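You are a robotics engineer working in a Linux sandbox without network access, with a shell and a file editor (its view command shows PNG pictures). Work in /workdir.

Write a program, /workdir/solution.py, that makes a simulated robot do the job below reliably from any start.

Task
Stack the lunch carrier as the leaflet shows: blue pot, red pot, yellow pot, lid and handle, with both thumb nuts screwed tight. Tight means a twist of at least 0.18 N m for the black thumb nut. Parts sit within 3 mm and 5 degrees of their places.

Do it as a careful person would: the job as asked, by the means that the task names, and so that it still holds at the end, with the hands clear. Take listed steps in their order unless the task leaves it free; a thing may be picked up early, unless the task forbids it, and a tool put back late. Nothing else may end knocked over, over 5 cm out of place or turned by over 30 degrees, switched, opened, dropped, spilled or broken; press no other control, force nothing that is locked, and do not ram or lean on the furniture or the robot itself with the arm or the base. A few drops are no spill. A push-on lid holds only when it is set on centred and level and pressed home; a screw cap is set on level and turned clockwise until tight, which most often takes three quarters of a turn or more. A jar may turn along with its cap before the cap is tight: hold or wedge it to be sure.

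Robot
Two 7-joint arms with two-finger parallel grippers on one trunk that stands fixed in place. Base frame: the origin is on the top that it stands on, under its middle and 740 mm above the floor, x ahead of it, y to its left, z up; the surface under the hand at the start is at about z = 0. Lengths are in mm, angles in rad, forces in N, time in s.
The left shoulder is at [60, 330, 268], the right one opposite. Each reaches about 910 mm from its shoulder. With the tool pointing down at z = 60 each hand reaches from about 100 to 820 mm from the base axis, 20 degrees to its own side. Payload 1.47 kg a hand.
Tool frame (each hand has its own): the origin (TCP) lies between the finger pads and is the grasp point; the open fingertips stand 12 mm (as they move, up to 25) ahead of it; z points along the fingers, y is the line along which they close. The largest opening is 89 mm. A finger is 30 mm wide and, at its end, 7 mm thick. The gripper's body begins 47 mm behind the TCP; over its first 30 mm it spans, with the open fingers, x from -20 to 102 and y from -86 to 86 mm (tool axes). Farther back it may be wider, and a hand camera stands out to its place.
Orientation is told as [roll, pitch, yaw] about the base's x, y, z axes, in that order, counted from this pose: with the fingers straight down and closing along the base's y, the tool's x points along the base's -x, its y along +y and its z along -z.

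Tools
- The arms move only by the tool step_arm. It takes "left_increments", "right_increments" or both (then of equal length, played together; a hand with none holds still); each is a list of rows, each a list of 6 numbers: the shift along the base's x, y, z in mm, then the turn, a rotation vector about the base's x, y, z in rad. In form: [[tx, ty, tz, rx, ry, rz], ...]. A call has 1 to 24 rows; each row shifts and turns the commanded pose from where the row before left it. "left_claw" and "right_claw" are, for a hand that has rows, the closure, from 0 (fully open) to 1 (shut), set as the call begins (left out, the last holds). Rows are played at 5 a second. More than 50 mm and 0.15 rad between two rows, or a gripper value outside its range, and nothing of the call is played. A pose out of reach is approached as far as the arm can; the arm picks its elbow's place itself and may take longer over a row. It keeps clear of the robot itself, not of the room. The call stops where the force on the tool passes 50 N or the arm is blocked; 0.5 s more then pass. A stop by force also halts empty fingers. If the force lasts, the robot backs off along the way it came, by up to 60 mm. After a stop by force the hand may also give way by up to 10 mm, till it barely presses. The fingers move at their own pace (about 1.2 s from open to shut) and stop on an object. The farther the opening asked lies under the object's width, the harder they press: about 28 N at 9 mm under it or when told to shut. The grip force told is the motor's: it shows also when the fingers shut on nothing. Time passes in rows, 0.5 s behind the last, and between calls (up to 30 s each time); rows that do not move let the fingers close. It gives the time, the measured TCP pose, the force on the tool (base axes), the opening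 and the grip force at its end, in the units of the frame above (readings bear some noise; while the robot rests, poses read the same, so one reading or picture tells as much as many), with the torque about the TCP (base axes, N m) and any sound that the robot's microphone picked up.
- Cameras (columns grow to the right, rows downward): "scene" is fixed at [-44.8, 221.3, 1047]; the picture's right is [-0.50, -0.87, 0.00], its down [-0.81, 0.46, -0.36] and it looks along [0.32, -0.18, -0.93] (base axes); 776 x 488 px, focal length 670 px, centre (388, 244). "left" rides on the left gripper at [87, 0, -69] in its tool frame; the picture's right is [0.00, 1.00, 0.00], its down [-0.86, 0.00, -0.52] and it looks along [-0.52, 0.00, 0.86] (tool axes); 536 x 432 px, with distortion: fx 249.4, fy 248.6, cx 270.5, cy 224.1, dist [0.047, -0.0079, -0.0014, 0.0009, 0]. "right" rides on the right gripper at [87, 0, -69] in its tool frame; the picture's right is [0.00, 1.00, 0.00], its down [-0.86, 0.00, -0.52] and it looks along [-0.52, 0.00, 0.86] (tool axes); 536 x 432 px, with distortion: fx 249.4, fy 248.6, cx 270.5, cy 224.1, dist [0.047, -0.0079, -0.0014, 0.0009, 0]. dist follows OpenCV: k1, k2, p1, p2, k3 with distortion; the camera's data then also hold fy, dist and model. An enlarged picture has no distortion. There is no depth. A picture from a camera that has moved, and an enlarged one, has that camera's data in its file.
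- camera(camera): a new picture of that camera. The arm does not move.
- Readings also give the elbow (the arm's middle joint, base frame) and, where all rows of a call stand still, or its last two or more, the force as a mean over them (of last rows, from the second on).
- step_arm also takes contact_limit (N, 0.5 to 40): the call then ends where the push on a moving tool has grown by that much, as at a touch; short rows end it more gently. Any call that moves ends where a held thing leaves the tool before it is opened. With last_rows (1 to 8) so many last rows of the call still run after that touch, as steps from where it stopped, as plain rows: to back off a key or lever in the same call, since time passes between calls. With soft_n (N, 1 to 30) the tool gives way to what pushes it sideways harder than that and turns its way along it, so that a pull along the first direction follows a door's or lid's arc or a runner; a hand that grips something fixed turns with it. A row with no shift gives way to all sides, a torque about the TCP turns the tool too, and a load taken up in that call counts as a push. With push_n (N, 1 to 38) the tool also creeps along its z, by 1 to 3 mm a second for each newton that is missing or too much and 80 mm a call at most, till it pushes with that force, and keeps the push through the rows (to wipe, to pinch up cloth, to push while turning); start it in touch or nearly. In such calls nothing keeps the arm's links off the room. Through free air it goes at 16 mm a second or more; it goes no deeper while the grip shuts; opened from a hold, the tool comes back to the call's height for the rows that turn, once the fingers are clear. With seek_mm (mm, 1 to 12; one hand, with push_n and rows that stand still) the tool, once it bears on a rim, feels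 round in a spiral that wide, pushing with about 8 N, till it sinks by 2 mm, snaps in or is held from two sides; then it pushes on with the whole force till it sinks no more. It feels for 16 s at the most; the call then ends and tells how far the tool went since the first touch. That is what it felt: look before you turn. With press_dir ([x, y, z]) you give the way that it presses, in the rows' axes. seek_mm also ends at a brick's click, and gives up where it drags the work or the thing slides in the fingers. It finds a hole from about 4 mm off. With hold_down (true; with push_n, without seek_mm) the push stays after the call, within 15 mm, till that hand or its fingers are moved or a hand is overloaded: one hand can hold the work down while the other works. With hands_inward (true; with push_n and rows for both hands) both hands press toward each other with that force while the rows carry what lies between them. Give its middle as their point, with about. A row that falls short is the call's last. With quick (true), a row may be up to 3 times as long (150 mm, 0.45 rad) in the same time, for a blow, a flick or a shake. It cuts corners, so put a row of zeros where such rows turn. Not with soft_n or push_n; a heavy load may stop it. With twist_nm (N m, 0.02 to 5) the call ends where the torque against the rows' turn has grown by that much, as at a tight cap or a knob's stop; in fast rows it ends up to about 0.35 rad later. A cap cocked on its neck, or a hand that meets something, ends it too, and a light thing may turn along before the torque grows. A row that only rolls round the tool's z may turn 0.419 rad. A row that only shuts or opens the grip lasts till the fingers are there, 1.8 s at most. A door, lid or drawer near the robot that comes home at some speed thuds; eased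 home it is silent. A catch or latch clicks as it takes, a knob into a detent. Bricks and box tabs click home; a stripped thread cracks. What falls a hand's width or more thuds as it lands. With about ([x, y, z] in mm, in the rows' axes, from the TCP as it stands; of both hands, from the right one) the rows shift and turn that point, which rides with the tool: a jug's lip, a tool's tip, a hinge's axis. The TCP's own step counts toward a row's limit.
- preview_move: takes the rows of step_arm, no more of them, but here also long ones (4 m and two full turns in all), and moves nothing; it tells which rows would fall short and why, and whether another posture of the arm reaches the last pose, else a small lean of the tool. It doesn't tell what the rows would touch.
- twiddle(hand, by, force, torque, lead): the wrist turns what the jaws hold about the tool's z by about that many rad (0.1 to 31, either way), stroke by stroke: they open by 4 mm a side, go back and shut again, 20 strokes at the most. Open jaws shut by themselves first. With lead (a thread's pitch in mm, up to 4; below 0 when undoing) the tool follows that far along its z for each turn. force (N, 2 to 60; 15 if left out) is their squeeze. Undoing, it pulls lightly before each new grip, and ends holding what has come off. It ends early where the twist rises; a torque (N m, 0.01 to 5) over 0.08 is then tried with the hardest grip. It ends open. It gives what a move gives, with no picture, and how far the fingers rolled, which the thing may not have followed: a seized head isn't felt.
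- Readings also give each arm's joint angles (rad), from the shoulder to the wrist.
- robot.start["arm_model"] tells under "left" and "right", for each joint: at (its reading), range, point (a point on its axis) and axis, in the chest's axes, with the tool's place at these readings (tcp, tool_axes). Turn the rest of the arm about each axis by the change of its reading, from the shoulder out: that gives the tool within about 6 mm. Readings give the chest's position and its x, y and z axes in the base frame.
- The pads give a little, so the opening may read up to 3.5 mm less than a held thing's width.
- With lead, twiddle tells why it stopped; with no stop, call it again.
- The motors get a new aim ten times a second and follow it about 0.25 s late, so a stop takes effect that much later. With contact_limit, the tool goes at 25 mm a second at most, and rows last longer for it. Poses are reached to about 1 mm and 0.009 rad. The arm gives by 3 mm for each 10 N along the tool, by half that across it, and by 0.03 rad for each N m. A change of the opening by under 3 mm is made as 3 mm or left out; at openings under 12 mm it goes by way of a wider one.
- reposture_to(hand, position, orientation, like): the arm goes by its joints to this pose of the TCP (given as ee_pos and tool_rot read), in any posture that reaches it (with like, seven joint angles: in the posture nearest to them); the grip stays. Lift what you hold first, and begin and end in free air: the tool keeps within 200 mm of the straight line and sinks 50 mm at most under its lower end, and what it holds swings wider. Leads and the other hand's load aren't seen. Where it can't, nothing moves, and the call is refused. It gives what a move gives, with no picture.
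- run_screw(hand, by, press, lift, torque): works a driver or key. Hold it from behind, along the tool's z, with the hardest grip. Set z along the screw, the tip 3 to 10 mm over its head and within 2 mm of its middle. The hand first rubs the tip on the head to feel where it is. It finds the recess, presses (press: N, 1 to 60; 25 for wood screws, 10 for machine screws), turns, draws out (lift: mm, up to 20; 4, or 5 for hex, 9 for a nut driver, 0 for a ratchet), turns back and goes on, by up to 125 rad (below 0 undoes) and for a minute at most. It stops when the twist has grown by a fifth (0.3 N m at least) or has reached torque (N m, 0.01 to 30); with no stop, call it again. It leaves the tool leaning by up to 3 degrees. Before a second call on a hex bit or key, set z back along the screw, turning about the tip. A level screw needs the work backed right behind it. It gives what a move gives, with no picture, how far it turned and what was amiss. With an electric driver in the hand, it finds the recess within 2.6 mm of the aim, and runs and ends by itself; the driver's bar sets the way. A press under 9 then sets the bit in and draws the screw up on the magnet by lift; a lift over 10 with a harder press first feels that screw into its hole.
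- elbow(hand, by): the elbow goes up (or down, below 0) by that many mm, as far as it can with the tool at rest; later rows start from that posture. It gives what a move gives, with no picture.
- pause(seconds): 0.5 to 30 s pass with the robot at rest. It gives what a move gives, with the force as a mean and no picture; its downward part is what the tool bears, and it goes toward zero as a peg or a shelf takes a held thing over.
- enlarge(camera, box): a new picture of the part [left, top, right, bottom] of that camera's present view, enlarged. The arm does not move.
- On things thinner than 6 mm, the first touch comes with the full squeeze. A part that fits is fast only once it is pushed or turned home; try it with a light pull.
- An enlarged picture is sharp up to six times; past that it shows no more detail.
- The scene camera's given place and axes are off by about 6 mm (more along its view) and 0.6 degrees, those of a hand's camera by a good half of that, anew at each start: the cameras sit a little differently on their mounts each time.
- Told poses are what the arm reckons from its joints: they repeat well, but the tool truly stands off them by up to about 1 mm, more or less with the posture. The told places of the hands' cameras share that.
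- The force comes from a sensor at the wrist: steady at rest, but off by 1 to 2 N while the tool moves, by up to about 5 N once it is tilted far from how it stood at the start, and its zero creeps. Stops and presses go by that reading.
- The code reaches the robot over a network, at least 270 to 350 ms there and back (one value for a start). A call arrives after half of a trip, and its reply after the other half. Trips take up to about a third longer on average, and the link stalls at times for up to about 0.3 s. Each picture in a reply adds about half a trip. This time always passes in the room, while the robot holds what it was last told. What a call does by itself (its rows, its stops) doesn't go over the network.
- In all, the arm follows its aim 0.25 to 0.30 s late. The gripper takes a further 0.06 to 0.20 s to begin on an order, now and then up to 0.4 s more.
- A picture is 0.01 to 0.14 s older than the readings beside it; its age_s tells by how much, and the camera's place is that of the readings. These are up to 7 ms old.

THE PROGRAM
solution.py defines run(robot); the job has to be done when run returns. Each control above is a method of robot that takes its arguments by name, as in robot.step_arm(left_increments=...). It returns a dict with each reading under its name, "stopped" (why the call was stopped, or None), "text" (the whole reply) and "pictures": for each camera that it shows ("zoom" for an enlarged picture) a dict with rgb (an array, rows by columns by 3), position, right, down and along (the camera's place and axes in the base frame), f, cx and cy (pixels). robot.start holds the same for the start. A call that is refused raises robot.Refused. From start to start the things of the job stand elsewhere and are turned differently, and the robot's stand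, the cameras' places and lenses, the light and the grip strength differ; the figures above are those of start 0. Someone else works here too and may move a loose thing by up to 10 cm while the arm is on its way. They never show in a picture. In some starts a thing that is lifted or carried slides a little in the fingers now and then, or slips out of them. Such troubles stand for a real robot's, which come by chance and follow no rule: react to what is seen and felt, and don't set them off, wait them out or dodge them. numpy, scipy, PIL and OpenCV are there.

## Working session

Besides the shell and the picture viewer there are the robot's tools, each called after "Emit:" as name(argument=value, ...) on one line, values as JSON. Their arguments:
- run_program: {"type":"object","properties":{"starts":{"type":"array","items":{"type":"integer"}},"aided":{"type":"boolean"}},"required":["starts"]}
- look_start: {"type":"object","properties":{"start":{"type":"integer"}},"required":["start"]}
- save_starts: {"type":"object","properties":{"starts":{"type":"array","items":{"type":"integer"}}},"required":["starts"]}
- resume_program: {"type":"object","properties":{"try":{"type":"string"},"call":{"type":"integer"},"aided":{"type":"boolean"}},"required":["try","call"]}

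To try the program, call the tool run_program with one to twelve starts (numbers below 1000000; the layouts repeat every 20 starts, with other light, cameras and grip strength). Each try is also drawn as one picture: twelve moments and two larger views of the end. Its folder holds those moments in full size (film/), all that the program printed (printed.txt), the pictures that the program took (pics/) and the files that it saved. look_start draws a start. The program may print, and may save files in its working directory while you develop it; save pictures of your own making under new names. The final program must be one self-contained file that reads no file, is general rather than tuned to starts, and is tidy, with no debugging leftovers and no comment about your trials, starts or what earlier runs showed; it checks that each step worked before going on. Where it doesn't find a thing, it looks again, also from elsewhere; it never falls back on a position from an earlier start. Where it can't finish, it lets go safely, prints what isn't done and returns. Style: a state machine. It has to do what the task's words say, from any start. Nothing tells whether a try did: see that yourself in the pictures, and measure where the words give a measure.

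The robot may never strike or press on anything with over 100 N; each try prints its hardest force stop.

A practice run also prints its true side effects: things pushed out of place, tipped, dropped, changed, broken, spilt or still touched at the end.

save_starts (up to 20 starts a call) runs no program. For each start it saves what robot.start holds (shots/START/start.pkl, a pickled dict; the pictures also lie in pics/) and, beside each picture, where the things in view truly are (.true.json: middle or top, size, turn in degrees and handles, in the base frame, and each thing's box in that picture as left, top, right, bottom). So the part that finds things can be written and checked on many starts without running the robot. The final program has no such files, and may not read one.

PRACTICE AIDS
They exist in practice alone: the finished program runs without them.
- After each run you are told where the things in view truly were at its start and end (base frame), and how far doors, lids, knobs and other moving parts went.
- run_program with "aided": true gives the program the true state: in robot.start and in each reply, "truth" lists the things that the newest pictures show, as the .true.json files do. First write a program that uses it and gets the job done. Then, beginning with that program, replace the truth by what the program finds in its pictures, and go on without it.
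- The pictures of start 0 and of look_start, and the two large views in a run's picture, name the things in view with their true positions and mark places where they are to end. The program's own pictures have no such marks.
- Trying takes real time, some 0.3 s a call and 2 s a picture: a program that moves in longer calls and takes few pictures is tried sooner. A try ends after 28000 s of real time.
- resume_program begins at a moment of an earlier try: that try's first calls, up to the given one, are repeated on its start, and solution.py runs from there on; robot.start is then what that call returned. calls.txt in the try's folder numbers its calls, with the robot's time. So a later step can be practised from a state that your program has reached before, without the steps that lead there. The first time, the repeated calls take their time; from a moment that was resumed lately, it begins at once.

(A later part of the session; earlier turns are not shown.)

```bash
cd /workdir && cat src/c_vision.py
```

```text
# ----------------------------------------------------------------------------------- vision

EDGE_BINS = 12
CELL, CELLS = 1.5, 480
Fit = namedtuple("Fit", "pose score shown")


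class EdgeMap:
    """Thin edges of a picture, sorted by their direction, for matching a model against."""

    def __init__(self, image):
        gx, gy = (cv2.Sobel(image, cv2.CV_32F, dx, 1 - dx, scale=0.25) for dx in (1, 0))
        xx, yy, xy = (gx * gx).sum(2), (gy * gy).sum(2), (gx * gy).sum(2)
        angle = 0.5 * np.arctan2(2 * xy, xx - yy)
        size = np.sqrt(0.5 * (xx + yy + np.hypot(xx - yy, 2 * xy)))
        rows, columns = np.indices(size.shape, np.float32)
        strength = edge_strength(size, image.mean(2))
        for side in SIDES:
            strength *= size >= cv2.remap(size, columns + side * np.cos(angle), rows + side * np.sin(angle),
                                          cv2.INTER_LINEAR)
        bins = np.arange(EDGE_BINS, dtype=np.float32)[:, None, None] * math.pi / EDGE_BINS
        self.thin = strength * np.exp(4 * (np.cos(2 * (angle - bins)) - 1))
        self.widened = {}

    def within(self, pixels):
        """The edges widened by so many pixels; clutter, with edges of all directions, counts less."""
        pixels = 1.4 ** round(math.log(max(pixels, 1.0), 1.4))
        if pixels not in self.widened:
            wide = np.minimum(1, [cv2.GaussianBlur(m, (0, 0), pixels) * 2.5 * pixels for m in self.thin])
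            self.widened[pixels] = wide - 0.7 * wide.mean(0)
        return self.widened[pixels]


def edge_strength(gradient, brightness):
    contrast = (gradient / (brightness + 30)) ** 2
    return contrast / (contrast + 0.045 ** 2)


def direction_bins(tangents):
    normal = np.arctan2(tangents[..., 0], -tangents[..., 1])
    return np.round(normal * EDGE_BINS / math.pi).astype(int) % EDGE_BINS


def sample(image, pixels):
    pixels = pixels.astype(np.float32)
    return cv2.remap(image, pixels[..., 0], pixels[..., 1], cv2.INTER_LINEAR, borderMode=cv2.BORDER_REPLICATE)


class View:
    """A picture free of distortion, its camera's pose, and the solids that block the sight."""

    def __init__(self, picture, camera, blockers=()):
        self.rgb = cv2.GaussianBlur(picture["rgb"].astype(np.float32), (0, 0), 0.9)
        self.image = 2 * self.rgb - self.rgb.mean(2, keepdims=True)
        self.camera, self.blockers = camera, list(blockers)
        self.focal = picture["f"]
        self.centre = np.array([picture["cx"], picture["cy"]]) - 0.5
        self.limit = np.array(self.image.shape[1::-1]) - 1
        self.edges = EdgeMap(self.image)

    def pixels(self, local):
        """Where points in the camera's frame show."""
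        return self.focal * local[..., :2] / np.maximum(local[..., 2:], 1.0) + self.centre

    def shows(self, points, blockers=()):
        """Which points of the base frame lie in the picture and in clear sight."""
        pixels = self.pixels(apply(inverse(self.camera), points))
        clear = ((pixels > 3) & (pixels < self.limit - 3)).all(1)
        for pose, solids in [*self.blockers, *blockers]:
            back = inverse(pose)
            clear &= ~hidden(apply(back, points), apply(back, self.camera[:3, 3]), solids)
        return clear

    def colours(self, points):
        return sample(self.rgb, self.pixels(apply(inverse(self.camera), points))[None])[0]

    def outline(self, shape, pose, blockers, camera=None):
        """The shape's edges in sight: points in its frame and the camera's, tangents in the picture."""
        to_camera = inverse(self.camera if camera is None else camera) @ pose
        points, tangents = shape.seen_from(inverse(to_camera)[:3, 3])
        clear = self.shows(apply(pose, points), blockers)
        local, way = apply(to_camera, points[clear]), tangents[clear] @ to_camera[:3, :3].T
        flat = way[:, :2] - local[:, :2] / local[:, 2:] * way[:, 2:]
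        return points[clear], local, flat / (length(flat, axis=1, keepdims=True) + 1e-9)

    def agreement(self, shape, pose, trials, tolerance, blockers=()):
        """For each trial change of the pose, how well each edge sample lies on a picture's edge."""
        points, local, tangents = self.outline(shape, pose, blockers)
        if not len(points):
            return np.zeros((len(trials), 0))
        to_camera = inverse(self.camera) @ pose
        axes = (to_camera[:3, :3] @ Rotation.from_rotvec(trials[:, 3:]).as_matrix()).astype(np.float32)
        places = apply(to_camera, shape.centre + trials[:, :3]).astype(np.float32)
        moved = (points - shape.centre).astype(np.float32) @ axes.transpose(0, 2, 1) + places[:, None]
        pixels = np.clip(self.pixels(moved) + 0.5, 0, self.limit).astype(int)
        edges = self.edges.within(tolerance * self.focal / np.median(local[:, 2]))
        return edges[direction_bins(tangents), pixels[..., 1], pixels[..., 0]]

    def edge_offsets(self, local, tangents, reach):
        """How many pixels across each sample the nearest good edge lies, and a weight for it."""
        normals = np.c_[-tangents[:, 1], tangents[:, 0]]
        steps = np.arange(-int(3 * reach) - 3, int(3 * reach) + 4)
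        across = self.pixels(local)[:, None] + steps[:, None] * normals[:, None]
        profile = sum(sample(self.image, across + along * tangents[:, None]) for along in (-1.5, 0, 1.5)) / 3
        slope = length(profile[:, 2:] - profile[:, :-2], axis=2)
        before, here, after = slope[:, :-2], slope[:, 1:-1], slope[:, 2:]
        crests = edge_strength(here / 2, profile[:, 2:-2].mean(2)) * ((here >= before) & (here > after))
        offsets = steps[2:-2] + np.clip(0.5 * (before - after) / np.minimum(before - 2 * here + after, -1e-6), -1, 1)
        weights = crests * np.exp(-0.5 * (offsets / reach) ** 2)
        best = np.arange(len(local)), weights.argmax(1)
        return normals, offsets[best], weights[best] / reach ** 2


def nudged(shape, pose, change):
    """The pose changed by a shift and a turn about the shape's centre, in its own axes."""
    return pose @ rigid(*shape.centre) @ rigid(*change) @ rigid(*-shape.centre)


def assess(shape, views, pose, blockers=(), tolerance=0.5):
    found = np.hstack([view.agreement(shape, pose, np.zeros((1, 6)), tolerance, blockers) for view in views])
    return Fit(pose, found.mean() if found.size else 0.0, found.size)


def weakest_side(shape, view, pose):
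    """How well those edges fit whose direction fits worst; a table's or a tray's edge runs only one way."""
    weights = (view.outline(shape, pose, ())[2] @ arc(0, 0, 1, 12)[:, :2].T) ** 8
    return (view.agreement(shape, pose, np.zeros((1, 6)), 0.5)[0] @ weights / (weights.sum(0) + 1e-6)).min()


def search(shape, views, pose, spread, blockers, random):
    """Random search, from coarse to fine; each round draws as the best of the last lay."""
    travel = max(spread[:3].max(), spread[3:].max() * shape.reach)
    scale, mix = 1.0, np.diag(spread)
    while scale * travel > 0.25:
        trials = np.vstack([np.zeros(6), random.normal(size=(1500, 6)) @ mix])
        tolerance = max(0.3, 0.25 * scale * travel)
        found = sum(view.agreement(shape, pose, trials, tolerance, blockers).sum(1) for view in views)
        best = trials[np.argsort(-found)[:50]]
        pose = nudged(shape, pose, best[0])
        scale *= 0.7
        mix = np.linalg.cholesky(np.cov(best.T) + np.diag(0.15 * scale * spread) ** 2).T
    return pose


def refine(shape, views, pose, prior, spread, blockers=(), mount_spread=None, first_cameras=None):
    """Least squares on the edges, held to a prior pose by the spread.

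    With mount_spread, an error of the camera's mount, common to all views, is fitted too.
    Gives the pose and that error.
    """
    wobble = [0.2] * 3 + [0.0005] * 3
    spreads = np.r_[spread, np.full(6, 1e-6) if mount_spread is None else mount_spread, wobble * len(views)]
    state = np.zeros((2 + len(views), 6))
    centred = rigid(*shape.centre)
    state[0] = numbers(inverse(prior @ centred) @ pose @ centred)
    for index, camera in enumerate(first_cameras or ()):
        state[2 + index] = numbers(inverse(views[index].camera) @ camera)
    for reach in (0.9, 0.7, 0.55, 0.45, 0.35, 0.3, 0.25, 0.25):
        pose = nudged(shape, prior, state[0])
        normal, pull = np.diag(spreads ** -2.0), -state.ravel() * spreads ** -2.0
        for index, view in enumerate(views):
            camera = view.camera @ rigid(*(state[1] + state[2 + index]))
            points, local, tangents = view.outline(shape, pose, blockers, camera)
            if not len(points):
                continue
            pixels = max(1.0, reach * view.focal / np.median(local[:, 2]))
            normals, offsets, weights = view.edge_offsets(local, tangents, pixels)
            gain = np.c_[normals, -(normals * local[:, :2]).sum(1) / local[:, 2]] * view.focal / local[:, 2:]
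            own = gain @ camera[:3, :3].T @ pose[:3, :3]
            slopes = np.zeros((len(points), *state.shape))
            slopes[:, 0] = np.c_[own, np.cross(points - shape.centre, own)]
            slopes[:, 1] = slopes[:, 2 + index] = -np.c_[gain, np.cross(local, gain)]
            slopes = slopes.reshape(len(points), -1)
            normal += slopes.T @ (slopes * weights[:, None])
            pull += slopes.T @ (weights * offsets)
        state += np.linalg.solve(normal, pull).reshape(state.shape)
    return nudged(shape, prior, state[0]), state[1]


def measure(shape, views, guess, spread, blockers=(), tries=4):
    """Fit a shape to pictures, from a guess that is off by about the spread."""
    fits = []
    for seed in range(tries):
        pose = search(shape, views, guess, spread, blockers, np.random.default_rng(seed))
        pose, _ = refine(shape, views, pose, guess, spread, blockers)
        fits.append(assess(shape, views, pose, blockers))
    return max(fits, key=lambda fit: fit.score * math.sqrt(fit.shown))


def track(shape, view, guess):
    """Fit a shape that may have slid or tipped, seeking ever wider till it fits well."""
    fits = []
    for scale, tries in ((1, 4), (2.5, 10), (6, 16)):
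        if all(fit.score < 0.48 for fit in fits):
            fits.append(measure(shape, [view], guess, scale * shape.held(), tries=tries))
    return max(fits, key=lambda fit: fit.score)


def ground_plan(view, level):
    """The picture as it falls on a level plane: each cell's place and colour, and whether it shows."""
    eye, along = view.camera[:3, 3], view.camera[:3, 2]
    corner = (eye + along * (level - eye[2]) / along[2])[:2] - CELL * CELLS / 2
    rows, columns = np.indices((CELLS, CELLS))
    ground = np.dstack([corner[0] + CELL * columns, corner[1] + CELL * rows, np.full(rows.shape, level)])
    pixels = view.pixels(apply(inverse(view.camera), ground))
    return ground, sample(view.image, pixels), ((pixels > 2) & (pixels < view.limit - 2)).all(2)


def peaks(votes, count):
    """Row and column of the highest peaks."""
    for _ in range(count):
        row, column = np.unravel_index(votes.argmax(), votes.shape)
        yield row, column
        votes[max(0, row - 6):row + 7, max(0, column - 6):column + 7] = -1


def candidates(shape, view, foot, count):
    """The likeliest poses of a shape that stands at this height anywhere in the picture."""
    ground, image, inside = ground_plan(view, foot + np.median(shape.top[:, 2]))
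    margin = int(shape.reach / CELL) + 2
    edges = np.pad(EdgeMap(image).within(1.4) * inside, ((0, 0), (margin, margin), (margin, margin)))
    best, best_yaw = np.full((2, CELLS // 2, CELLS // 2), -1.0)
    for yaw in shape.yaws:
        turn = rigid(rz=yaw)
        cells = np.round(apply(turn, shape.top[:, :3])[:, :2] / CELL).astype(int) + margin
        votes = sum(edges[direction, v:v + CELLS:2, u:u + CELLS:2]
                    for (u, v), direction in zip(cells, direction_bins(apply(turn, shape.top[:, 3:6]))))
        best_yaw[votes > best] = yaw
        best = np.maximum(best, votes)
    return [rigid(*ground[2 * row, 2 * column, :2], foot, rz=best_yaw[row, column]) for row, column in peaks(best, count)]


def spots(view, level, count):
    """Places of a nut's size that are darker and less red than nearly all round them."""
    ground, image, inside = ground_plan(view, level)
    red = np.log(cv2.GaussianBlur(image[..., 0], (0, 0), 3.5 / CELL).clip(0) + 30)
    ring = np.round(arc(0, 0, 23 / CELL, 12)[:, :2]).astype(int)
    contrast = np.sort([np.roll(red, shift, (0, 1)) - red for shift in ring], axis=0)
    votes = (contrast[1] * inside)[::2, ::2]
    return [ground[2 * row, 2 * column] for row, column in peaks(votes, count) if votes[row, column] > 0.04]


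def calibrate(shape, views, guess):
    """Fit a standing shape and the error of the camera's mount to views from several sides."""
    spread = np.array([5.0, 5.0, 5.0, 0.008, 0.008, 0.03])
    singles = [measure(shape, [view], guess, spread).pose for view in views]
    cameras = [guess @ inverse(single) @ view.camera for single, view in zip(singles, views)]
    pose, error = refine(shape, views, guess, guess, shape.standing(10, 5), (), [3, 3, 6] + [0.007] * 3, cameras)
    return pose, rigid(*error)
```

```bash
cd /workdir && cat src/d_arm.py src/e_parts.py
```

```text
# ------------------------------------------------------------------------------------- arms

CAMERA_MOUNT = np.array([[0, -0.8557, -0.5174, 86.9], [1, 0, 0, 0], [0, -0.5174, 0.8557, -70.0], [0, 0, 0, 1]])
WIDEST = 89.0
TRAVEL_HEIGHT, CLEAR_HEIGHT = 300.0, 225.0
BRISK, LADEN = 45.0, 24.0
STILL = [0.0] * 6
DOWN = [0, 0, -1]
EASY_POSTURE = [-0.5, -0.7, 0.0, 2.2, 0.0, 1.5, -2.0]


class Setback(Exception):
    """A step did not work out."""


def closure(opening):
    return float(np.clip(1 - opening / WIDEST, 0, 1))


def fingertip(opening):
    """How far the fingertips stand ahead of the TCP."""
    return float(np.interp(opening, [0, 25, 50, 70, WIDEST], [25, 24.5, 22, 18, 12]))


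def behind(pose, distance):
    """The tool's pose so far back along its fingers."""
    return pose @ rigid(z=-distance)


def hand_points(opening):
    """Points on the outside of the fingers, the gripper's body and its camera."""
    half, tip = opening / 2, fingertip(opening)
    points = [(x, side * (half + out), z) for side in SIDES for x in (-13, -6, 0, 6, 13)
              for out, z in ((0, tip), (7, tip), (9, tip - 15), (22, tip - 32), (42, -47))]
    body = [(x, y) for x in (45, 80, 118) for y in (-60, -30, 0, 30, 60)] + [(-60, 0), (-42, 42), (-42, -42)]
    return np.array(points + [(x, y, z) for x, y in body for z in range(-45, -300, -35) if x > 0 or z < -77])


def clearance(points, obstacles):
    """The least distance of points from obstacles, each a pose and its upright cylinders."""
    gaps = [np.inf]
    for pose, solids in obstacles:
        local, (x, y, radius, _, top) = apply(inverse(pose), points)[:, :, None], np.transpose(solids)
        gaps.append(np.maximum(np.hypot(local[:, 0] - x, local[:, 1] - y) - radius, local[:, 2] - top).min())
    return min(gaps)


class Arm:
    """One arm with its gripper and its camera."""

    def __init__(self, robot, name):
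        self.robot, self.name = robot, name
        self.side = 1 if name == "left" else -1
        model = robot.start["arm_model"][name]
        shoulder, elbow, wrist, flange = (np.array(model["point"][joint]) for joint in (0, 3, 4, 6))
        self.shoulder = shoulder + robot.start["chest position"]
        self.span = 0.97 * (length(elbow - shoulder) + length(wrist - elbow))
        fingers = (model["tcp"] - flange) / length(model["tcp"] - flange)
        self.wrist_back, self.wrist_aside = (model["tcp"] - wrist) @ fingers, length(np.cross(flange - wrist, fingers))
        lens = robot.start["pictures"][name]
        self.focal, self.centre = lens["f"], np.array([lens["cx"], lens["cy"]])
        self.frame_size = np.array(lens["rgb"].shape[1::-1])
        self.mount_error, self.camera_shift = np.eye(4), np.eye(4)
        self.calibrated = False
        self.take(robot.start)
        forward = apply(inverse(self.pose), lens["position"])[2] - CAMERA_MOUNT[2, 3]
        self.mount = CAMERA_MOUNT @ rigid(z=forward / CAMERA_MOUNT[2, 2])

    def take(self, reply):
        """Keep a reply's readings."""
        roll, pitch, yaw = reply[f"{self.name}_tool_rot"]
        self.pose = rigid(*reply[f"{self.name}_ee_pos"], rz=yaw) @ rigid(ry=pitch) @ rigid(rx=roll) @ FINGERS_DOWN
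        self.opening = reply[f"{self.name}_opening"]
        self.twist = reply[f"{self.name}_ft_torque"][2]
        _, _, self.swivel, _, _, _, self.wrist = reply[f"{self.name}_joint angles"]
        return reply

    def is_at(self, goal):
        error = increment(self.pose, goal)
        return length(error[:3]) < 4.5 and length(error[3:]) < 0.035

    def azimuth(self, pose):
        x, y, _ = pose[:3, 3] - self.shoulder
        return math.atan2(y, x)

    def distance(self, pose):
        return length(pose[:2, 3] - self.shoulder[:2])

    def stretch(self, pose):
        """By how much a pose lies beyond the arm's easy reach."""
        x, y, z = apply(inverse(behind(pose, self.wrist_back)), self.shoulder)
        return math.hypot(math.hypot(x, y) - self.wrist_aside, z) - self.span

    def drawn_in(self, pose):
        """The pose, brought toward the shoulder till it is in reach."""
        for _ in range(3):
            pose = rigid(*(self.shoulder - pose[:3, 3])[:2] * max(0.0, self.stretch(pose)) / self.distance(pose)) @ pose
        return pose

    def wrist_at(self, pose):
        """About where the last joint stands at a pose; its range ends a little short of pi."""
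        return wrap(self.side * (yaw_of(pose @ FINGERS_DOWN) - self.azimuth(pose)) - math.pi)

    def strain(self, pose):
        """A cost for a pose near the end of the wrist's range, near the shoulder or far from it."""
        wrist, cramp = abs(self.wrist_at(pose)), 205 - self.distance(behind(pose, self.wrist_back))
        return wrist + 100 * max(0.0, wrist - 2.5) + max(0.0, cramp) + 3 * max(0.0, self.stretch(pose))

    def rows(self, waypoints, step, swing=0.14):
        """Rows along straight lines, turning the way round that the wrist's range allows."""
        rows, start = [], self.pose
        wrist = self.wrist + wrap(self.wrist_at(start) - self.wrist)
        for goal in waypoints:
            ends = [pose @ FINGERS_DOWN for pose in (start, goal)]
            yaws = [yaw_of(pose) for pose in ends]
            leans = [numbers(rigid(rz=-yaw) @ pose)[3:] for yaw, pose in zip(yaws, ends)]
            turn, sweep = wrap(yaws[1] - yaws[0]), self.azimuth(goal) - self.azimuth(start)
            if abs(wrist + self.side * (turn - sweep)) > math.pi + 0.25 and abs(turn) > 0.3:
                turn -= math.copysign(math.tau, turn)
            wrist += self.side * (turn - sweep)
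            shift, lean = goal[:3, 3] - start[:3, 3], leans[1] - leans[0]
            count = math.ceil(max(length(shift) / step, math.hypot(turn, length(lean)) / swing, 1))
            poses = [rigid(*(start[:3, 3] + part * shift), rz=yaws[0] + part * turn)
                     @ rigid(0, 0, 0, *(leans[0] + part * lean)) for part in np.linspace(0, 1, count + 1)]
            rows += [increment(a, b).tolist() for a, b in zip(poses, poses[1:])]
            start = goal
        return rows

    def play(self, rows, opening=None, **options):
        """Play rows; tells whether they ran to their end."""
        if opening is not None:
            options[f"{self.name}_claw"] = closure(opening)
        for first in range(0, len(rows), 24):
            reply = self.robot.step_arm(**{f"{self.name}_increments": rows[first:first + 24]}, **options)
            if self.take(reply)["stopped"]:
                return False
        return True

    def move(self, *waypoints, step=BRISK, opening=None, **options):
        """Go through the waypoints, gently once they lead down among the things; tells whether it got there."""
        rows = self.rows(waypoints, step)
        rises = np.array(rows)[:, 2]
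        wary = (self.pose[2, 3] + rises.cumsum() < CLEAR_HEIGHT) & (rises < 1) & (step >= LADEN)
        brisk = wary.argmax() if wary.any() else len(rows)
        return (self.play(rows[:brisk], opening, **options) and self.play(rows[brisk:], opening, contact_limit=8)
                and self.is_at(waypoints[-1]))

    def home_in(self, goal):
        """Go to a pose close by, making up for how far the tool lands beside it."""
        for _ in range(3):
            error = increment(self.pose, goal)
            if length(error[:2]) > 0.35 or length(error[3:]) > 0.006:
                self.move(goal, step=5)

    def reaches(self, *waypoints):
        rows = self.rows(waypoints, 150, 0.5)
        return "every row is in reach" in self.robot.preview_move(**{f"{self.name}_increments": rows})["text"]

    def roll(self, angle, rows, opening=None, **options):
        """Turn the upright tool clockwise, as seen from above, after setting the fingers."""
        turn = [0.0] * 5 + [-angle / rows]
        return self.play([STILL] * (opening is not None) + [turn] * rows, opening, **options)

    def route(self, goal, height=TRAVEL_HEIGHT):
        """Waypoints that lead to a pose over everything on the table."""
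        return [self.drawn_in(at_height(pose, max(height, pose[2, 3]))) for pose in (self.pose, goal)] + [goal]

    def over(self, pose, height):
        """The pose at this height from which the hand comes down: along its fingers, unless they lean far."""
        rise = max(0.0, height - pose[2, 3])
        return self.drawn_in(at_height(behind(pose, rise if tilt_of(pose) < 0.6 else min(rise, 50)), pose[2, 3] + rise))

    def withdrawn(self):
        return self.over(self.pose, 250)

    def way_in(self, goal):
        """Waypoints that end a little short of a grasp, along the fingers."""
        return [*self.route(self.over(goal, TRAVEL_HEIGHT)), behind(goal, 50)]

    def way_out(self, goal):
        """Waypoints that lift a thing off its place and then clear of the table."""
        lifted = rigid(z=15) @ goal if tilt_of(goal) < 0.6 else behind(goal, 15)
        return [lifted, behind(lifted, 20), self.over(behind(lifted, 20), 250)]

    def park(self):
        return self.move(*self.route(tool_pose((300, self.side * 480, 340), self.side * 1.5)))

    def straighten(self, may_tip):
        """Undo a swing of the elbow, which would cut the reach short."""
        with suppress(self.robot.Refused):
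            if abs(self.swivel) > 0.6:
                self.take(self.robot.elbow(hand=self.name, by=400))
            if abs(self.swivel) > 1.1 and may_tip and self.park():
                self.take(self.robot.reposture_to(hand=self.name, position=self.pose[:3, 3].tolist(), like=EASY_POSTURE,
                                                  orientation=[0.0, 0.0, yaw_of(self.pose @ FINGERS_DOWN)]))

    def grip(self, opening):
        self.play([STILL], opening)

    def holds(self, width):
        return abs(self.opening - width) < 4

    def finger_solids(self):
        """The fingers as cylinders that block the camera's sight, with their pose."""
        half, tip = self.opening / 2, fingertip(self.opening)
        solids = [(x, side * (half + 5.5), 6.0, -20, tip + 2) for side in SIDES for x in (-12, -6, 0, 6, 12)]
        solids += [(x, side * (half + 13), 12.0, -45, 8) for side in SIDES for x in (-9, 0, 9)]
        solids += [(0, side * (half / 2 + y), 18.0, -60, -22) for side in SIDES for y in (28, 42)]
        return self.pose, solids

    def camera(self):
        return self.pose @ self.mount @ self.mount_error

    def viewpoint(self, target, yaw, pitch, distance):
        """The tool's pose from which the camera sees a point, just clear of the fingers."""
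        sight = self.mount[:3, 3] + distance * np.array([-0.40, 0, 0.917])
        return self.drawn_in(rigid(*target) @ tool_pose((0, 0, 0), yaw, pitch) @ rigid(*-sight))

    def picture(self, box):
        """A view of a part of the camera's field, placed in the frame that the arm moves in."""
        picture = self.robot.enlarge(camera=self.name, box=[int(edge) for edge in box])["pictures"]["zoom"]
        told = np.eye(4)
        axes = np.c_[picture["right"], picture["down"], picture["along"]]
        told[:3, :3], told[:3, 3] = Rotation.from_matrix(axes).as_matrix(), picture["position"]
        return View(picture, self.camera_shift @ told @ self.mount_error, [self.finger_solids()])

    def look(self, points, margin=12.0):
        """A view that just takes in these points and a margin round them."""
        local = apply(inverse(self.camera()), points)
        depth = np.maximum(local[:, 2:], 20.0)
        low, high = (self.centre + self.focal * (local[:, :2] + side * margin) / depth for side in (-1, 1))
        low, high = np.clip(low.min(0), 0, self.frame_size), np.clip(high.max(0), 0, self.frame_size)
        half = self.frame_size / 2 * np.clip(((high - low) / self.frame_size).max(), 1 / 6, 1)
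        middle = np.clip((low + high) / 2, half, self.frame_size - half)
        return self.picture(np.r_[middle - half, middle + half])


# ------------------------------------------------------------------------------------ parts

# pose: the tool's pose in the part's frame. opening: the fingers' on their way to it; with none, they
# press on the part to slide it. penalty: what it is worse than the best. release: the tool's pose, over
# a spot, at which it sets the part down tipped over.
Grasp = namedtuple("Grasp", "pose opening penalty release", defaults=[None])
# seat: its pose in the finished carrier. twist: what a nut has to bear, in N m.
Part = namedtuple("Part", "name kind seat twist", defaults=[0.0])
Sighting = namedtuple("Sighting", "kind pose")

SNUG, TIGHT_ENOUGH, TIGHT = 0.12, 0.2, 0.26
HALF_TURNS = (0.0, math.pi)
CROSSWISE = (math.pi / 2, -math.pi / 2)
ALL_ROUND = np.arange(30) * math.tau / 30
LEANS = (0, 0.3, -0.3, 0.5, -0.5)


@dataclass(eq=False)
class Kind:
    """A sort of part, lying one way up."""

    shape: Shape
    least_score: float  # what its edges must fit by
    grasps: list
    width: float  # what the fingers read when they hold it
    top: float = 0.0  # the height of what they hold it by
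    entry: float = 0.0  # the height at which a rod enters it


def pinch(point, yaw, lean, aside, depth, width):
    """The tool's pose with a point between the pads, so far aside from their middle and short of their tips."""
    return tool_pose(point, yaw, lean) @ rigid(-aside, 0, depth - fingertip(width))


def nut_grasps(yaws, penalty):
    """Upright if it may be, leaning near the arm's base, off-centre near a rim."""
    return [Grasp(pinch((0, 0, 3 + 11 * abs(lean)), yaw, lean, shift - 12 * lean, 0, 25), 36,
                  penalty + 20 * abs(lean) + abs(shift)) for yaw, lean, shift in product(yaws, LEANS, (0, 4, -4))]


def nut_slides(penalty):
    """Shut fingers on a nut's upper face, to draw it out of a corner."""
    return [Grasp(pinch((0, 0, NUT_HEIGHT), yaw, lean, -11 * np.sign(lean), 0, 0), 0, penalty + 20 * abs(lean))
            for yaw, lean in product(ALL_ROUND, LEANS)]


def tipping_grasp(points, yaw, leans, aside, depth, width):
    """A grasp whose lean and point differ between picking up and setting down."""
    pose, release = (pinch(point, yaw, lean, aside, depth, width) for point, lean in zip(points, leans))
    return Grasp(pose, width + 13, 10 * abs(leans[0]), release)


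POTS = Kind(POT, 0.38, [Grasp(tool_pose((0, side * POT_WALL, 49.5), yaw), 24, 0) for side in SIDES for yaw in HALF_TURNS],
            width=6.8, top=POT_HEIGHT, entry=32.5)
LIDS = Kind(LID, 0.5, [Grasp(tool_pose((0, 0, 42), yaw), 48, 0) for yaw in ALL_ROUND], width=26, top=31)
HANDLES = Kind(HANDLE, 0.42, [Grasp(tool_pose((0, 0, 63), yaw), 42, 0) for yaw in HALF_TURNS], width=17.5, top=63)
NUTS = Kind(NUT, 0.5, nut_grasps(ALL_ROUND, 0) + nut_slides(25), width=26.5, top=NUT_HEIGHT)

# A part that has dropped may lie another way up. The wrist tips it by about a quarter turn at a time.
POSTS = ((0, -22, 9.5), (0, 0, 58))
TOPPLED_HANDLES = Kind(TOPPLED_HANDLE, 0.4, [
    tipping_grasp(POSTS, math.pi / 2, (-0.45, 1.2), 4, 3, 70),
    tipping_grasp(POSTS, -math.pi / 2, (1.0, -0.66), -10, 5.8, 70),
    *(Grasp(pinch(POSTS[0], yaw, 0, 0, 7, 70), 83, 40) for yaw in CROSSWISE)], width=68.5)
NUTS_ON_SIDE = Kind(NUT_ON_SIDE, 0.42, [
    tipping_grasp(((0, 0, 13.2), (0, 0, 12)), math.pi / 2, (-0.4, 0.85), -6, 3, 25),
    tipping_grasp(((0, 0, 13.2), (0, 0, 12)), -math.pi / 2, (1.0, -0.3), -1.8, 1.7, 25),
    *nut_grasps(CROSSWISE, 40)], width=26.5)
NUTS_ON_HEAD = Kind(NUT_ON_HEAD, 0.4, [
    *(tipping_grasp(((0, 0, 5.7), (0, 0, 13.8)), yaw, (1.0, -0.45), -10.5, 0.9, 25) for yaw in ALL_ROUND),
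    *nut_grasps(ALL_ROUND, 40), *nut_slides(65)], width=26.5)

# A nut that is tightened alone tips the stack, so the first is left snug till the second is tight.
PARTS = [Part("blue pot", POTS, rigid(z=6)), Part("red pot", POTS, rigid(z=46)), Part("yellow pot", POTS, rigid(z=86)),
         Part("lid", LIDS, rigid(z=124.5)), Part("handle", HANDLES, rigid(z=126)),
         Part("nut", NUTS, rigid(ROD_X, 0, 162), SNUG), Part("nut", NUTS, rigid(-ROD_X, 0, 162), TIGHT),
         Part("nut", NUTS, rigid(ROD_X, 0, 162), TIGHT)]


def carrier_shape(parts):
    """The frame with these parts on it; it is first sought by the uppermost."""
    layers = [FRAME] + [part.kind.shape.raised(part.seat[2, 3]) for part in parts if part.kind is not NUTS]
    return Shape([layers[-1].top], [layers[-1].edges[len(layers[-1].top):]] + [layer.edges for layer in layers[-3:-1]],
                 sum((layer.posts for layer in layers), []), sum((layer.solids for layer in layers), []), turns=45)


def ring_colours(view, pose, radius, z):
    return view.colours(apply(pose, arc(0, z, radius, 40)[:, :3])) + 5


def brightness(view, pose, radius, z):
    return np.median(ring_colours(view, pose, radius, z).mean(1))


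def name_of(kind, view, fit):
    """What a fitted part is, going by its edges and its colours; None if it is nothing."""
    pose = fit.pose
    if fit.score < kind.least_score or weakest_side(kind.shape, view, pose) < 0.6 * kind.least_score:
        return None
    if kind is NUTS_ON_SIDE:
        around = pinned(view.camera, (0, 0, 0), apply(pose, kind.shape.centre))
        inner, outer = (ring_colours(view, around, radius, 0)[:, 0] for radius in (5.5, 21))
        return "nut" if np.median(inner) < 0.75 * np.percentile(outer, 30) else None
    if kind is POTS:
        red, green, blue = np.vstack([ring_colours(view, pose, 51, 38), ring_colours(view, pose, 52, 30)]).T
        shares = {"blue pot": 2 * np.mean(blue > red), "red pot": np.mean(green < 0.5 * red),
                  "yellow pot": np.mean((green > 0.62 * red) & (blue < 0.55 * green))}
        return max(shares, key=shares.get)
    if kind is LIDS:
        return "lid" if brightness(view, pose, 7, 31) < 0.75 * brightness(view, pose, 45, 8) else None
    return "handle" if kind in (HANDLES, TOPPLED_HANDLES) else "nut"


def nut_at(view, place):
    """The nut that lies about at this place, whichever way up; None if none shows there."""
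    place = at_height(place, TRAY_FLOOR / 2)
    standing, rolling = np.array([[4.5, 4.5, 3, 0.002, roll, 0.3] for roll in (0.002, 0.25)])
    rough = [measure(NUT_ON_SIDE, [view], place @ rigid(rz=yaw), rolling, tries=1).pose for yaw in np.arange(8) * math.tau / 8]
    lying = levelled(max(rough, key=lambda pose: weakest_side(NUT_ON_SIDE, view, pose)))
    fits = [(kind, measure(kind.shape, [view], place, standing)) for kind in (NUTS, NUTS_ON_HEAD)]
    fits += [(NUTS_ON_SIDE, measure(NUT_ON_SIDE, [view], lying @ rigid(rz=yaw), rolling * (0.6, 0.6, 0.6, 1, 1, 0.6), tries=3))
             for yaw in HALF_TURNS]
    for kind, fit in sorted(fits, key=lambda pair: -pair[1].score / pair[0].least_score):
        if name_of(kind, view, fit):
            pose, centre = levelled(fit.pose if kind is NUTS_ON_SIDE else place), kind.shape.centre
            return Sighting(kind, pinned(pose, centre, apply(fit.pose, centre)))
    return None


def sightings(shape, view, foot):
    """Fits of a standing shape of which most is in the picture, the best first and none twice."""
    fits = [measure(shape, [view], pose, shape.standing(2.5), tries=1) for pose in candidates(shape, view, foot, 5)]
    kept = []
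    for fit in sorted(fits, key=lambda fit: -fit.score):
        whole = len(shape.seen_from(apply(inverse(fit.pose), view.camera[:3, 3]))[0])
        if fit.shown > 0.65 * whole and all(apart(fit.pose, other.pose) > 20 for other in kept):
            kept.append(fit)
    return kept
```

```bash
cd /workdir && sed -n 1,330p src/f_job.py
```

```text
# -------------------------------------------------------------------------------------- job

Lookout = namedtuple("Lookout", "hand x y yaw")
TRAY_LOOKOUT = Lookout("right", 380, -140, 0.0)
LOOKOUTS = [Lookout("left", 370, 150, 0.0), Lookout("left", 350, 430, 0.3), TRAY_LOOKOUT, Lookout("right", 190, -170, 0.0)]
SPARE_LOOKOUTS = [Lookout("right", 330, 40, 0.0), Lookout("right", 360, -380, -0.8),
                  Lookout("left", 220, 130, 0.0), Lookout("left", 330, 600, 1.3)]
SHARED_SPOTS = list(product((280, 310, 340), (-150, -110, -70)))
WIDE_BOX = (70, 0, 466, 320)
MOST_SETBACKS = 12
LOBE = math.tau / 10
STROKE, MOST_STROKES = 2 * LOBE, 70
THREAD_PITCH = 1.0
NUT_GRIP, NUT_CLEAR = 29.0, 37.0


class Job:
    """The state machine. Each state is a method that gives the next one, or None at the end."""

    def __init__(self, robot):
        self.robot = robot
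        self.arms = {name: Arm(robot, name) for name in ("left", "right")}
        self.arm = self.arms["right"]
        self.stacked = []
        self.seen, self.fixtures = {}, {}
        self.visits = Counter()
        self.frame = None
        self.kind = self.part.kind
        self.place = self.grasp = self.held = self.seat = None
        self.setbacks = self.strokes = 0
        self.failed_grasps = []
        self.borne = 0.0

    @property
    def part(self):
        return PARTS[len(self.stacked)]

    @property
    def upright(self):
        return self.kind is self.part.kind

    def run(self):
        state = self.search
        while state:
            try:
                state = state()
            except (Setback, self.robot.Refused) as trouble:
                print(f"{self.part.name}: {trouble}")
                state = self.retry(self.recover)

    def retry(self, state):
        """The state to try again from, unless this part has taken too many tries."""
        self.setbacks += 1
        if self.setbacks < MOST_SETBACKS:
            return state
        return self.give_up if self.setbacks < MOST_SETBACKS + 2 else None

    # Moving

    def go(self, *waypoints, step=None, **options):
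        if not self.arm.move(*waypoints, step=step or (BRISK if self.held is None else LADEN), **options):
            raise Setback("the hand did not get where it was to go")

    def use(self, arm):
        if arm is not self.arm:
            self.arm.park()
            self.arm = arm
        return arm

    def let_go(self):
        arm = self.arm
        arm.grip(self.kind.width + 14)
        self.held = None
        arm.move(behind(arm.pose, 25), step=8)
        arm.move(arm.withdrawn())

    def release(self):
        """The tool's pose over a spot when the held part stands on it; a pot rights itself in the fingers."""
        if self.grasp.release is not None:
            return self.grasp.release
        pose, tips = inverse(self.held), (0, 0, fingertip(self.kind.width))
        return pinned(self.grasp.pose, tips, apply(pose, tips)) if self.kind is POTS else pose

    def clear_height(self):
        """How high the tool has to be for the held part to pass over the rods."""
        lowest = apply(self.arm.pose @ self.held, self.kind.shape.edges[:, :3])[:, 2].min()
        return self.arm.pose[2, 3] - lowest + ROD_TOP + 40

    def way_down(self, spot):
        """Waypoints that bring the held part to just over a spot."""
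        goal = spot @ self.release()
        return self.arm.route(rigid(z=25) @ goal, self.clear_height() * (apart(goal, self.arm.pose) > 30))

    def set_down(self):
        """Let the held part down on its place till it bears, and let go."""
        arm, goal = self.arm, self.place @ self.release()
        self.go(*self.way_down(self.place))
        arm.move(rigid(z=-15) @ goal, step=1.5, contact_limit=5 if self.kind is POTS else 2.5)
        if arm.pose[2, 3] > goal[2, 3] + 10:
            raise Setback("something is in the way of setting it down")
        self.let_go()

    # Looking

    def view_from(self, lookout):
        arm = self.use(self.arms[lookout.hand])
        yaw = lookout.yaw + arm.side * 0.7 * (self.setbacks % 3)
        arm.move(*arm.route(arm.viewpoint((lookout.x, lookout.y, 0), yaw, 0.35, 420)), opening=WIDEST)
        return arm.picture(WIDE_BOX)

    def survey(self, lookout):
        """Note what shows from a lookout; gives the sightings of the next part."""
        view, found, wanted = self.view_from(lookout), {}, self.part.kind
        self.visits[lookout] += 1
        kinds = {part.kind for part in PARTS[len(self.stacked):]} - {NUTS}
        for kind in [*kinds, *[TOPPLED_HANDLES] * (wanted is HANDLES)]:
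            for fit in sightings(kind.shape, view, TRAY_FLOOR):
                found.setdefault(name_of(kind, view, fit), []).append(Sighting(kind, fit.pose))
        nuts = [Sighting(NUTS, fit.pose) for fit in sightings(NUT, view, TRAY_FLOOR / 2) if fit.score > 0.37]
        found["nut"] = self.sight_nuts(view, [nut.pose for nut in nuts]) if wanted is NUTS else nuts
        if self.setbacks and wanted is not NUTS and self.part.name not in found:
            found[self.part.name] = self.sight_askew(view)
        if self.frame is None:
            self.sight_carrier(view)
        if wanted in (HANDLES, NUTS) and lookout is TRAY_LOOKOUT:
            self.fixtures.update({"tray": (fit.pose, TRAY_RIM) for fit in sightings(TRAY, view, 0)[:1] if fit.score > 0.42})
        if found.get("handle"):
            self.fixtures.setdefault("pegs", (found["handle"][0].pose, HANDLE_PEGS))
        self.seen.update({name: things for name, things in found.items() if name and things})
        return found.get(self.part.name)

    def sight_askew(self, view):
        """Enlarge where the next part was, or might be, and seek it there at any tilt."""
        guesses = [seen for seen in self.seen.get(self.part.name, ()) if view.shows(seen.pose[None, :3, 3])[0]]
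        for kind in [self.part.kind, *[TOPPLED_HANDLES] * (self.part.kind is HANDLES)]:
            guesses += [Sighting(kind, fit.pose) for fit in sightings(kind.shape, view, TRAY_FLOOR)[:1]
                        if weakest_side(kind.shape, view, fit.pose) > 0.12]
        for kind, guess in guesses:
            enlarged = self.look_at(kind.shape, guess, 35)
            fit = track(kind.shape, enlarged, guess)
            if name_of(kind, enlarged, fit) == self.part.name:
                return [Sighting(kind, fit.pose)]
        return []

    def sight_nuts(self, view, places):
        """Enlarge these places and the dark spots of a view, to see if they are nuts and which way up."""
        for x, y, _ in spots(view, 14, 6):
            if all(apart(place, rigid(x, y)) > 18 for place in places):
                places.append(rigid(x, y, TRAY_FLOOR / 2))
        nuts = []
        for place in places:
            nut = nut_at(self.look_at(NUT, place, 16), place)
            if nut and all(apart(nut.pose, other.pose) > 10 for other in nuts):
                nuts.append(nut)
        return nuts

    def sight_carrier(self, view):
        fits = [fit for fit in sightings(carrier_shape(self.stacked), view, 0) if fit.score > 0.34]
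        if fits:
            self.frame = fits[0].pose if self.frame is None else min(
                (fits[0].pose @ rigid(rz=yaw) for yaw in HALF_TURNS),
                key=lambda pose: abs(wrap(yaw_of(pose) - yaw_of(self.frame))))
        return bool(fits)

    def measure_carrier(self, shape, views, off, blockers=(), guess=None):
        """Fit the carrier, which stands on the table about so far from its last known place."""
        guess = at_height(levelled(self.frame if guess is None else guess), 0.5)
        return measure(shape, views, guess, FRAME.standing(off, 0.6), blockers)

    def look_at(self, shape, pose, margin=12.0):
        return self.arm.look(apply(pose, shape.edges[:, :3]), margin)

    def past_load(self, view):
        view.blockers.append((self.arm.pose @ self.held, self.kind.shape.solids))
        return view

    def measure_hold(self):
        """Find how the part lies in the fingers; gives how far it has slid."""
        arm, shape = self.arm, self.kind.shape
        if not arm.holds(self.kind.width):
            raise Setback("it has slipped out of the fingers")
        guess = arm.pose @ self.held
        fit = track(shape, self.look_at(shape, guess, 8), guess)
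        if fit.score < 0.35:
            raise Setback("it does not show in the fingers")
        self.held = inverse(arm.pose) @ fit.pose
        return length(apply(fit.pose, shape.top[:, :3]) - apply(guess, shape.top[:, :3]), axis=1).max()

    def holds_well(self):
        """Whether the part is deep enough in the fingers, and about upright."""
        grip = apply(self.held, [*self.grasp.pose[:2, 3] * (self.kind is POTS), self.kind.top])
        return fingertip(self.arm.opening) - grip[2] > 6 and tilt_of(self.held) < 0.24

    def is_seated(self, pose):
        place = inverse(self.frame @ self.part.seat) @ pose
        return length(place[:2, 3]) < 2.8 and abs(place[2, 3]) < 2.2 and tilt_of(place) < 0.05

    def holes_on_rods(self, pose):
        """Those of the two holes of a pot or the handle that have a rod in them."""
        holes = np.array([(side * ROD_X, 0, self.kind.entry) for side in SIDES])
        x, y, z = apply(inverse(self.frame) @ pose, holes).T
        return holes[(np.hypot(abs(x) - ROD_X, y) < 7) & (z < ROD_TOP) & (self.kind in (POTS, HANDLES))]

    def examine(self):
        """A close look at the part before it is taken; None if it is not about where it was seen."""
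        kind, shape = self.kind, self.kind.shape
        view = self.look_at(shape, self.place)
        if self.part.kind is NUTS:
            return nut_at(view, self.place)
        fit = measure(shape, [view], self.place, shape.standing(3))
        if fit.score < 0.55:
            fit = max(fit, track(shape, view, self.place), key=lambda fit: fit.score)
        return Sighting(kind, fit.pose) if name_of(kind, view, fit) == self.part.name else None

    def measure_nut(self, off):
        """The pose of the nut on its rod, if it is so far from its last known place."""
        guess = levelled(self.place)
        fit = measure(NUT, [self.look_at(NUT, guess)], guess, np.array([2, 2, off, 0.01, 0.01, 0.25]))
        if fit.score < 0.42:
            raise Setback("it is not on the rod")
        return fit.pose

    # Planning

    def serves(self, arm):
        """Whether a hand can bring the part over its seat."""
        return arm.stretch(tool_pose(at_height(self.frame @ self.part.seat, ROD_TOP + 100)[:3, 3], 0)) < 0

    def hands_for(self, place):
        """Both hands, the better first: it keeps clear of the other arm, can stack the part, is on its side."""
        def drawbacks(arm):
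            crowded = any(other.distance(place) < 270 for other in self.arms.values() if other is not arm)
            return crowded, self.upright and not self.serves(arm), arm.side * (self.frame - place)[1, 3]

        return sorted(self.arms.values(), key=drawbacks)

    def obstacles(self):
        """What is known to stand on the table, but for the part that is being fetched."""
        things = [(self.frame, carrier_shape(self.stacked).solids), *self.fixtures.values()]
        for name in {part.name for part in PARTS[len(self.stacked):]}:
            things += [(pose, kind.shape.solids) for kind, pose in self.seen.get(name, ()) if apart(pose, self.place) > 20]
        return things

    def cost(self, pose, opening, obstacles):
        """A pose is the better, the easier on the arm, the nearer to the robot and the clearer of things."""
        points = apply(pose, hand_points(opening))
        gap = clearance(points, obstacles)
        return self.arm.strain(pose) + points[:, 0].max() / 25 + 1.5 * max(0.0, 9 - gap) ** 2

    def best_seat(self, held):
        """The cost and the seat, among those that differ by a turn, that suit a hold best."""
        yaws, swings = ALL_ROUND if self.kind is LIDS else HALF_TURNS, [0.0]
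        if self.kind is NUTS:
            yaws, swings = np.subtract(HALF_TURNS, yaw_of(inverse(held) @ FINGERS_DOWN)), [STROKE / 2, -STROKE / 2]
        seats = [self.part.seat @ rigid(rz=yaw) for yaw in yaws]
        costs = [max(self.cost(self.frame @ seat @ rigid(rz=swing) @ inverse(held), self.kind.width, [])
                     for swing in swings) for seat in seats]
        return min(costs), seats[np.argmin(costs)]

    def best_grasp(self):
        """The cheapest grasp that the arm can reach, unlike those that have failed; None if it reaches none."""
        arm, obstacles, grasps = self.arm, self.obstacles(), self.kind.grasps
        goals = [self.place @ grasp.pose for grasp in grasps]
        costs = np.array([grasp.penalty + self.cost(goal, grasp.opening, obstacles) for grasp, goal in zip(grasps, goals)])
        if self.kind in (POTS, HANDLES):
            costs += [self.best_seat(inverse(grasp.pose))[0] for grasp in grasps]
        failed = [bad for bad in self.failed_grasps if apart(bad, self.place) < 25 + self.kind.shape.reach]
        costs += [60 * len(failed) * (grasp.opening > 0) for grasp in grasps]
        for _ in range(24):
            unlike = [[length(increment(goal, bad) / (8, 8, 4, 0.15, 0.15, 0.4)) for bad in failed] for goal in goals]
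            best = np.argmin(costs + 150 * np.exp(-np.square(unlike)).sum(1))
            if arm.reaches(*arm.way_in(goals[best]), goals[best], *arm.way_out(goals[best])):
                return grasps[best]
            failed.append(goals[best])
        return None

    def over_seat(self, gap):
        """The tool's pose that holds the part over its seat, so far short of the rods' tips."""
        return self.frame @ at_height(self.seat, ROD_TOP + gap - self.kind.entry) @ inverse(self.held)

    def beside_seat(self):
        """Poses from which the carrier shows past the held part."""
        high = self.over_seat(self.kind.entry + 95)
        return [self.arm.drawn_in(high @ rigid(y=self.held[1, 3] + side * 55))
                for side in SIDES if side * self.held[1, 3] > -20]

    # States: fetching a part

    def search(self):
        """Look over the table till the carrier and the next part are found."""
        self.kind, known = self.part.kind, self.seen.get(self.part.name)
        if self.kind in (HANDLES, NUTS) and "tray" not in self.fixtures:
            self.survey(TRAY_LOOKOUT)
        order = sorted(LOOKOUTS, key=lambda lookout: apart(known[0].pose, rigid(lookout.x, lookout.y))
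                       if known else self.visits[lookout])
        for lookout in order + SPARE_LOOKOUTS:
            found = self.survey(lookout)
            if found and self.frame is not None:
                found.sort(key=lambda thing: self.hands_for(thing.pose)[0].distance(thing.pose))
                self.kind, self.place = found[self.setbacks // 3 % len(found)]
                return self.approach
        raise Setback("it is not to be seen" if self.frame is not None else "the frame is not to be seen")

    def calibrate(self):
        """Learn how this hand's camera sits, from views all round the part."""
        arm, shape, views, shifts = self.arm, self.kind.shape, [], []
        for turn, pitch, distance in ((0.5, 0.4, 290), (1.7, -0.1, 235), (2.9, 0.4, 235), (4.2, 0.0, 290)):
            yaw = arm.azimuth(self.place) + arm.side * turn
            arm.move(*arm.route(arm.viewpoint(apply(self.place, shape.centre), yaw, pitch, distance), 250))
            views.append(self.look_at(shape, self.place, 20))
            shifts.append((arm.camera() - views[-1].camera)[:3, 3])
        pose, error = calibrate(shape, views, self.place)
        for view in views:
            view.camera = view.camera @ error
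        if min(assess(shape, [view], pose).score for view in views) < 0.35:
            raise Setback("it is not where it was")
        arm.mount_error, arm.camera_shift, arm.calibrated = error, rigid(*np.mean(shifts, 0)), True
        self.place = arm.camera_shift @ pose
        return self.approach

    def approach(self):
        """Choose the hand and the grasp, go over the part and take a close look at it."""
        for arm in self.hands_for(self.place):
            self.use(arm).straighten(may_tip=True)
            self.grasp = self.best_grasp()
            if self.grasp:
                break
        else:
            raise Setback("it is out of reach")
        if not arm.calibrated:
```

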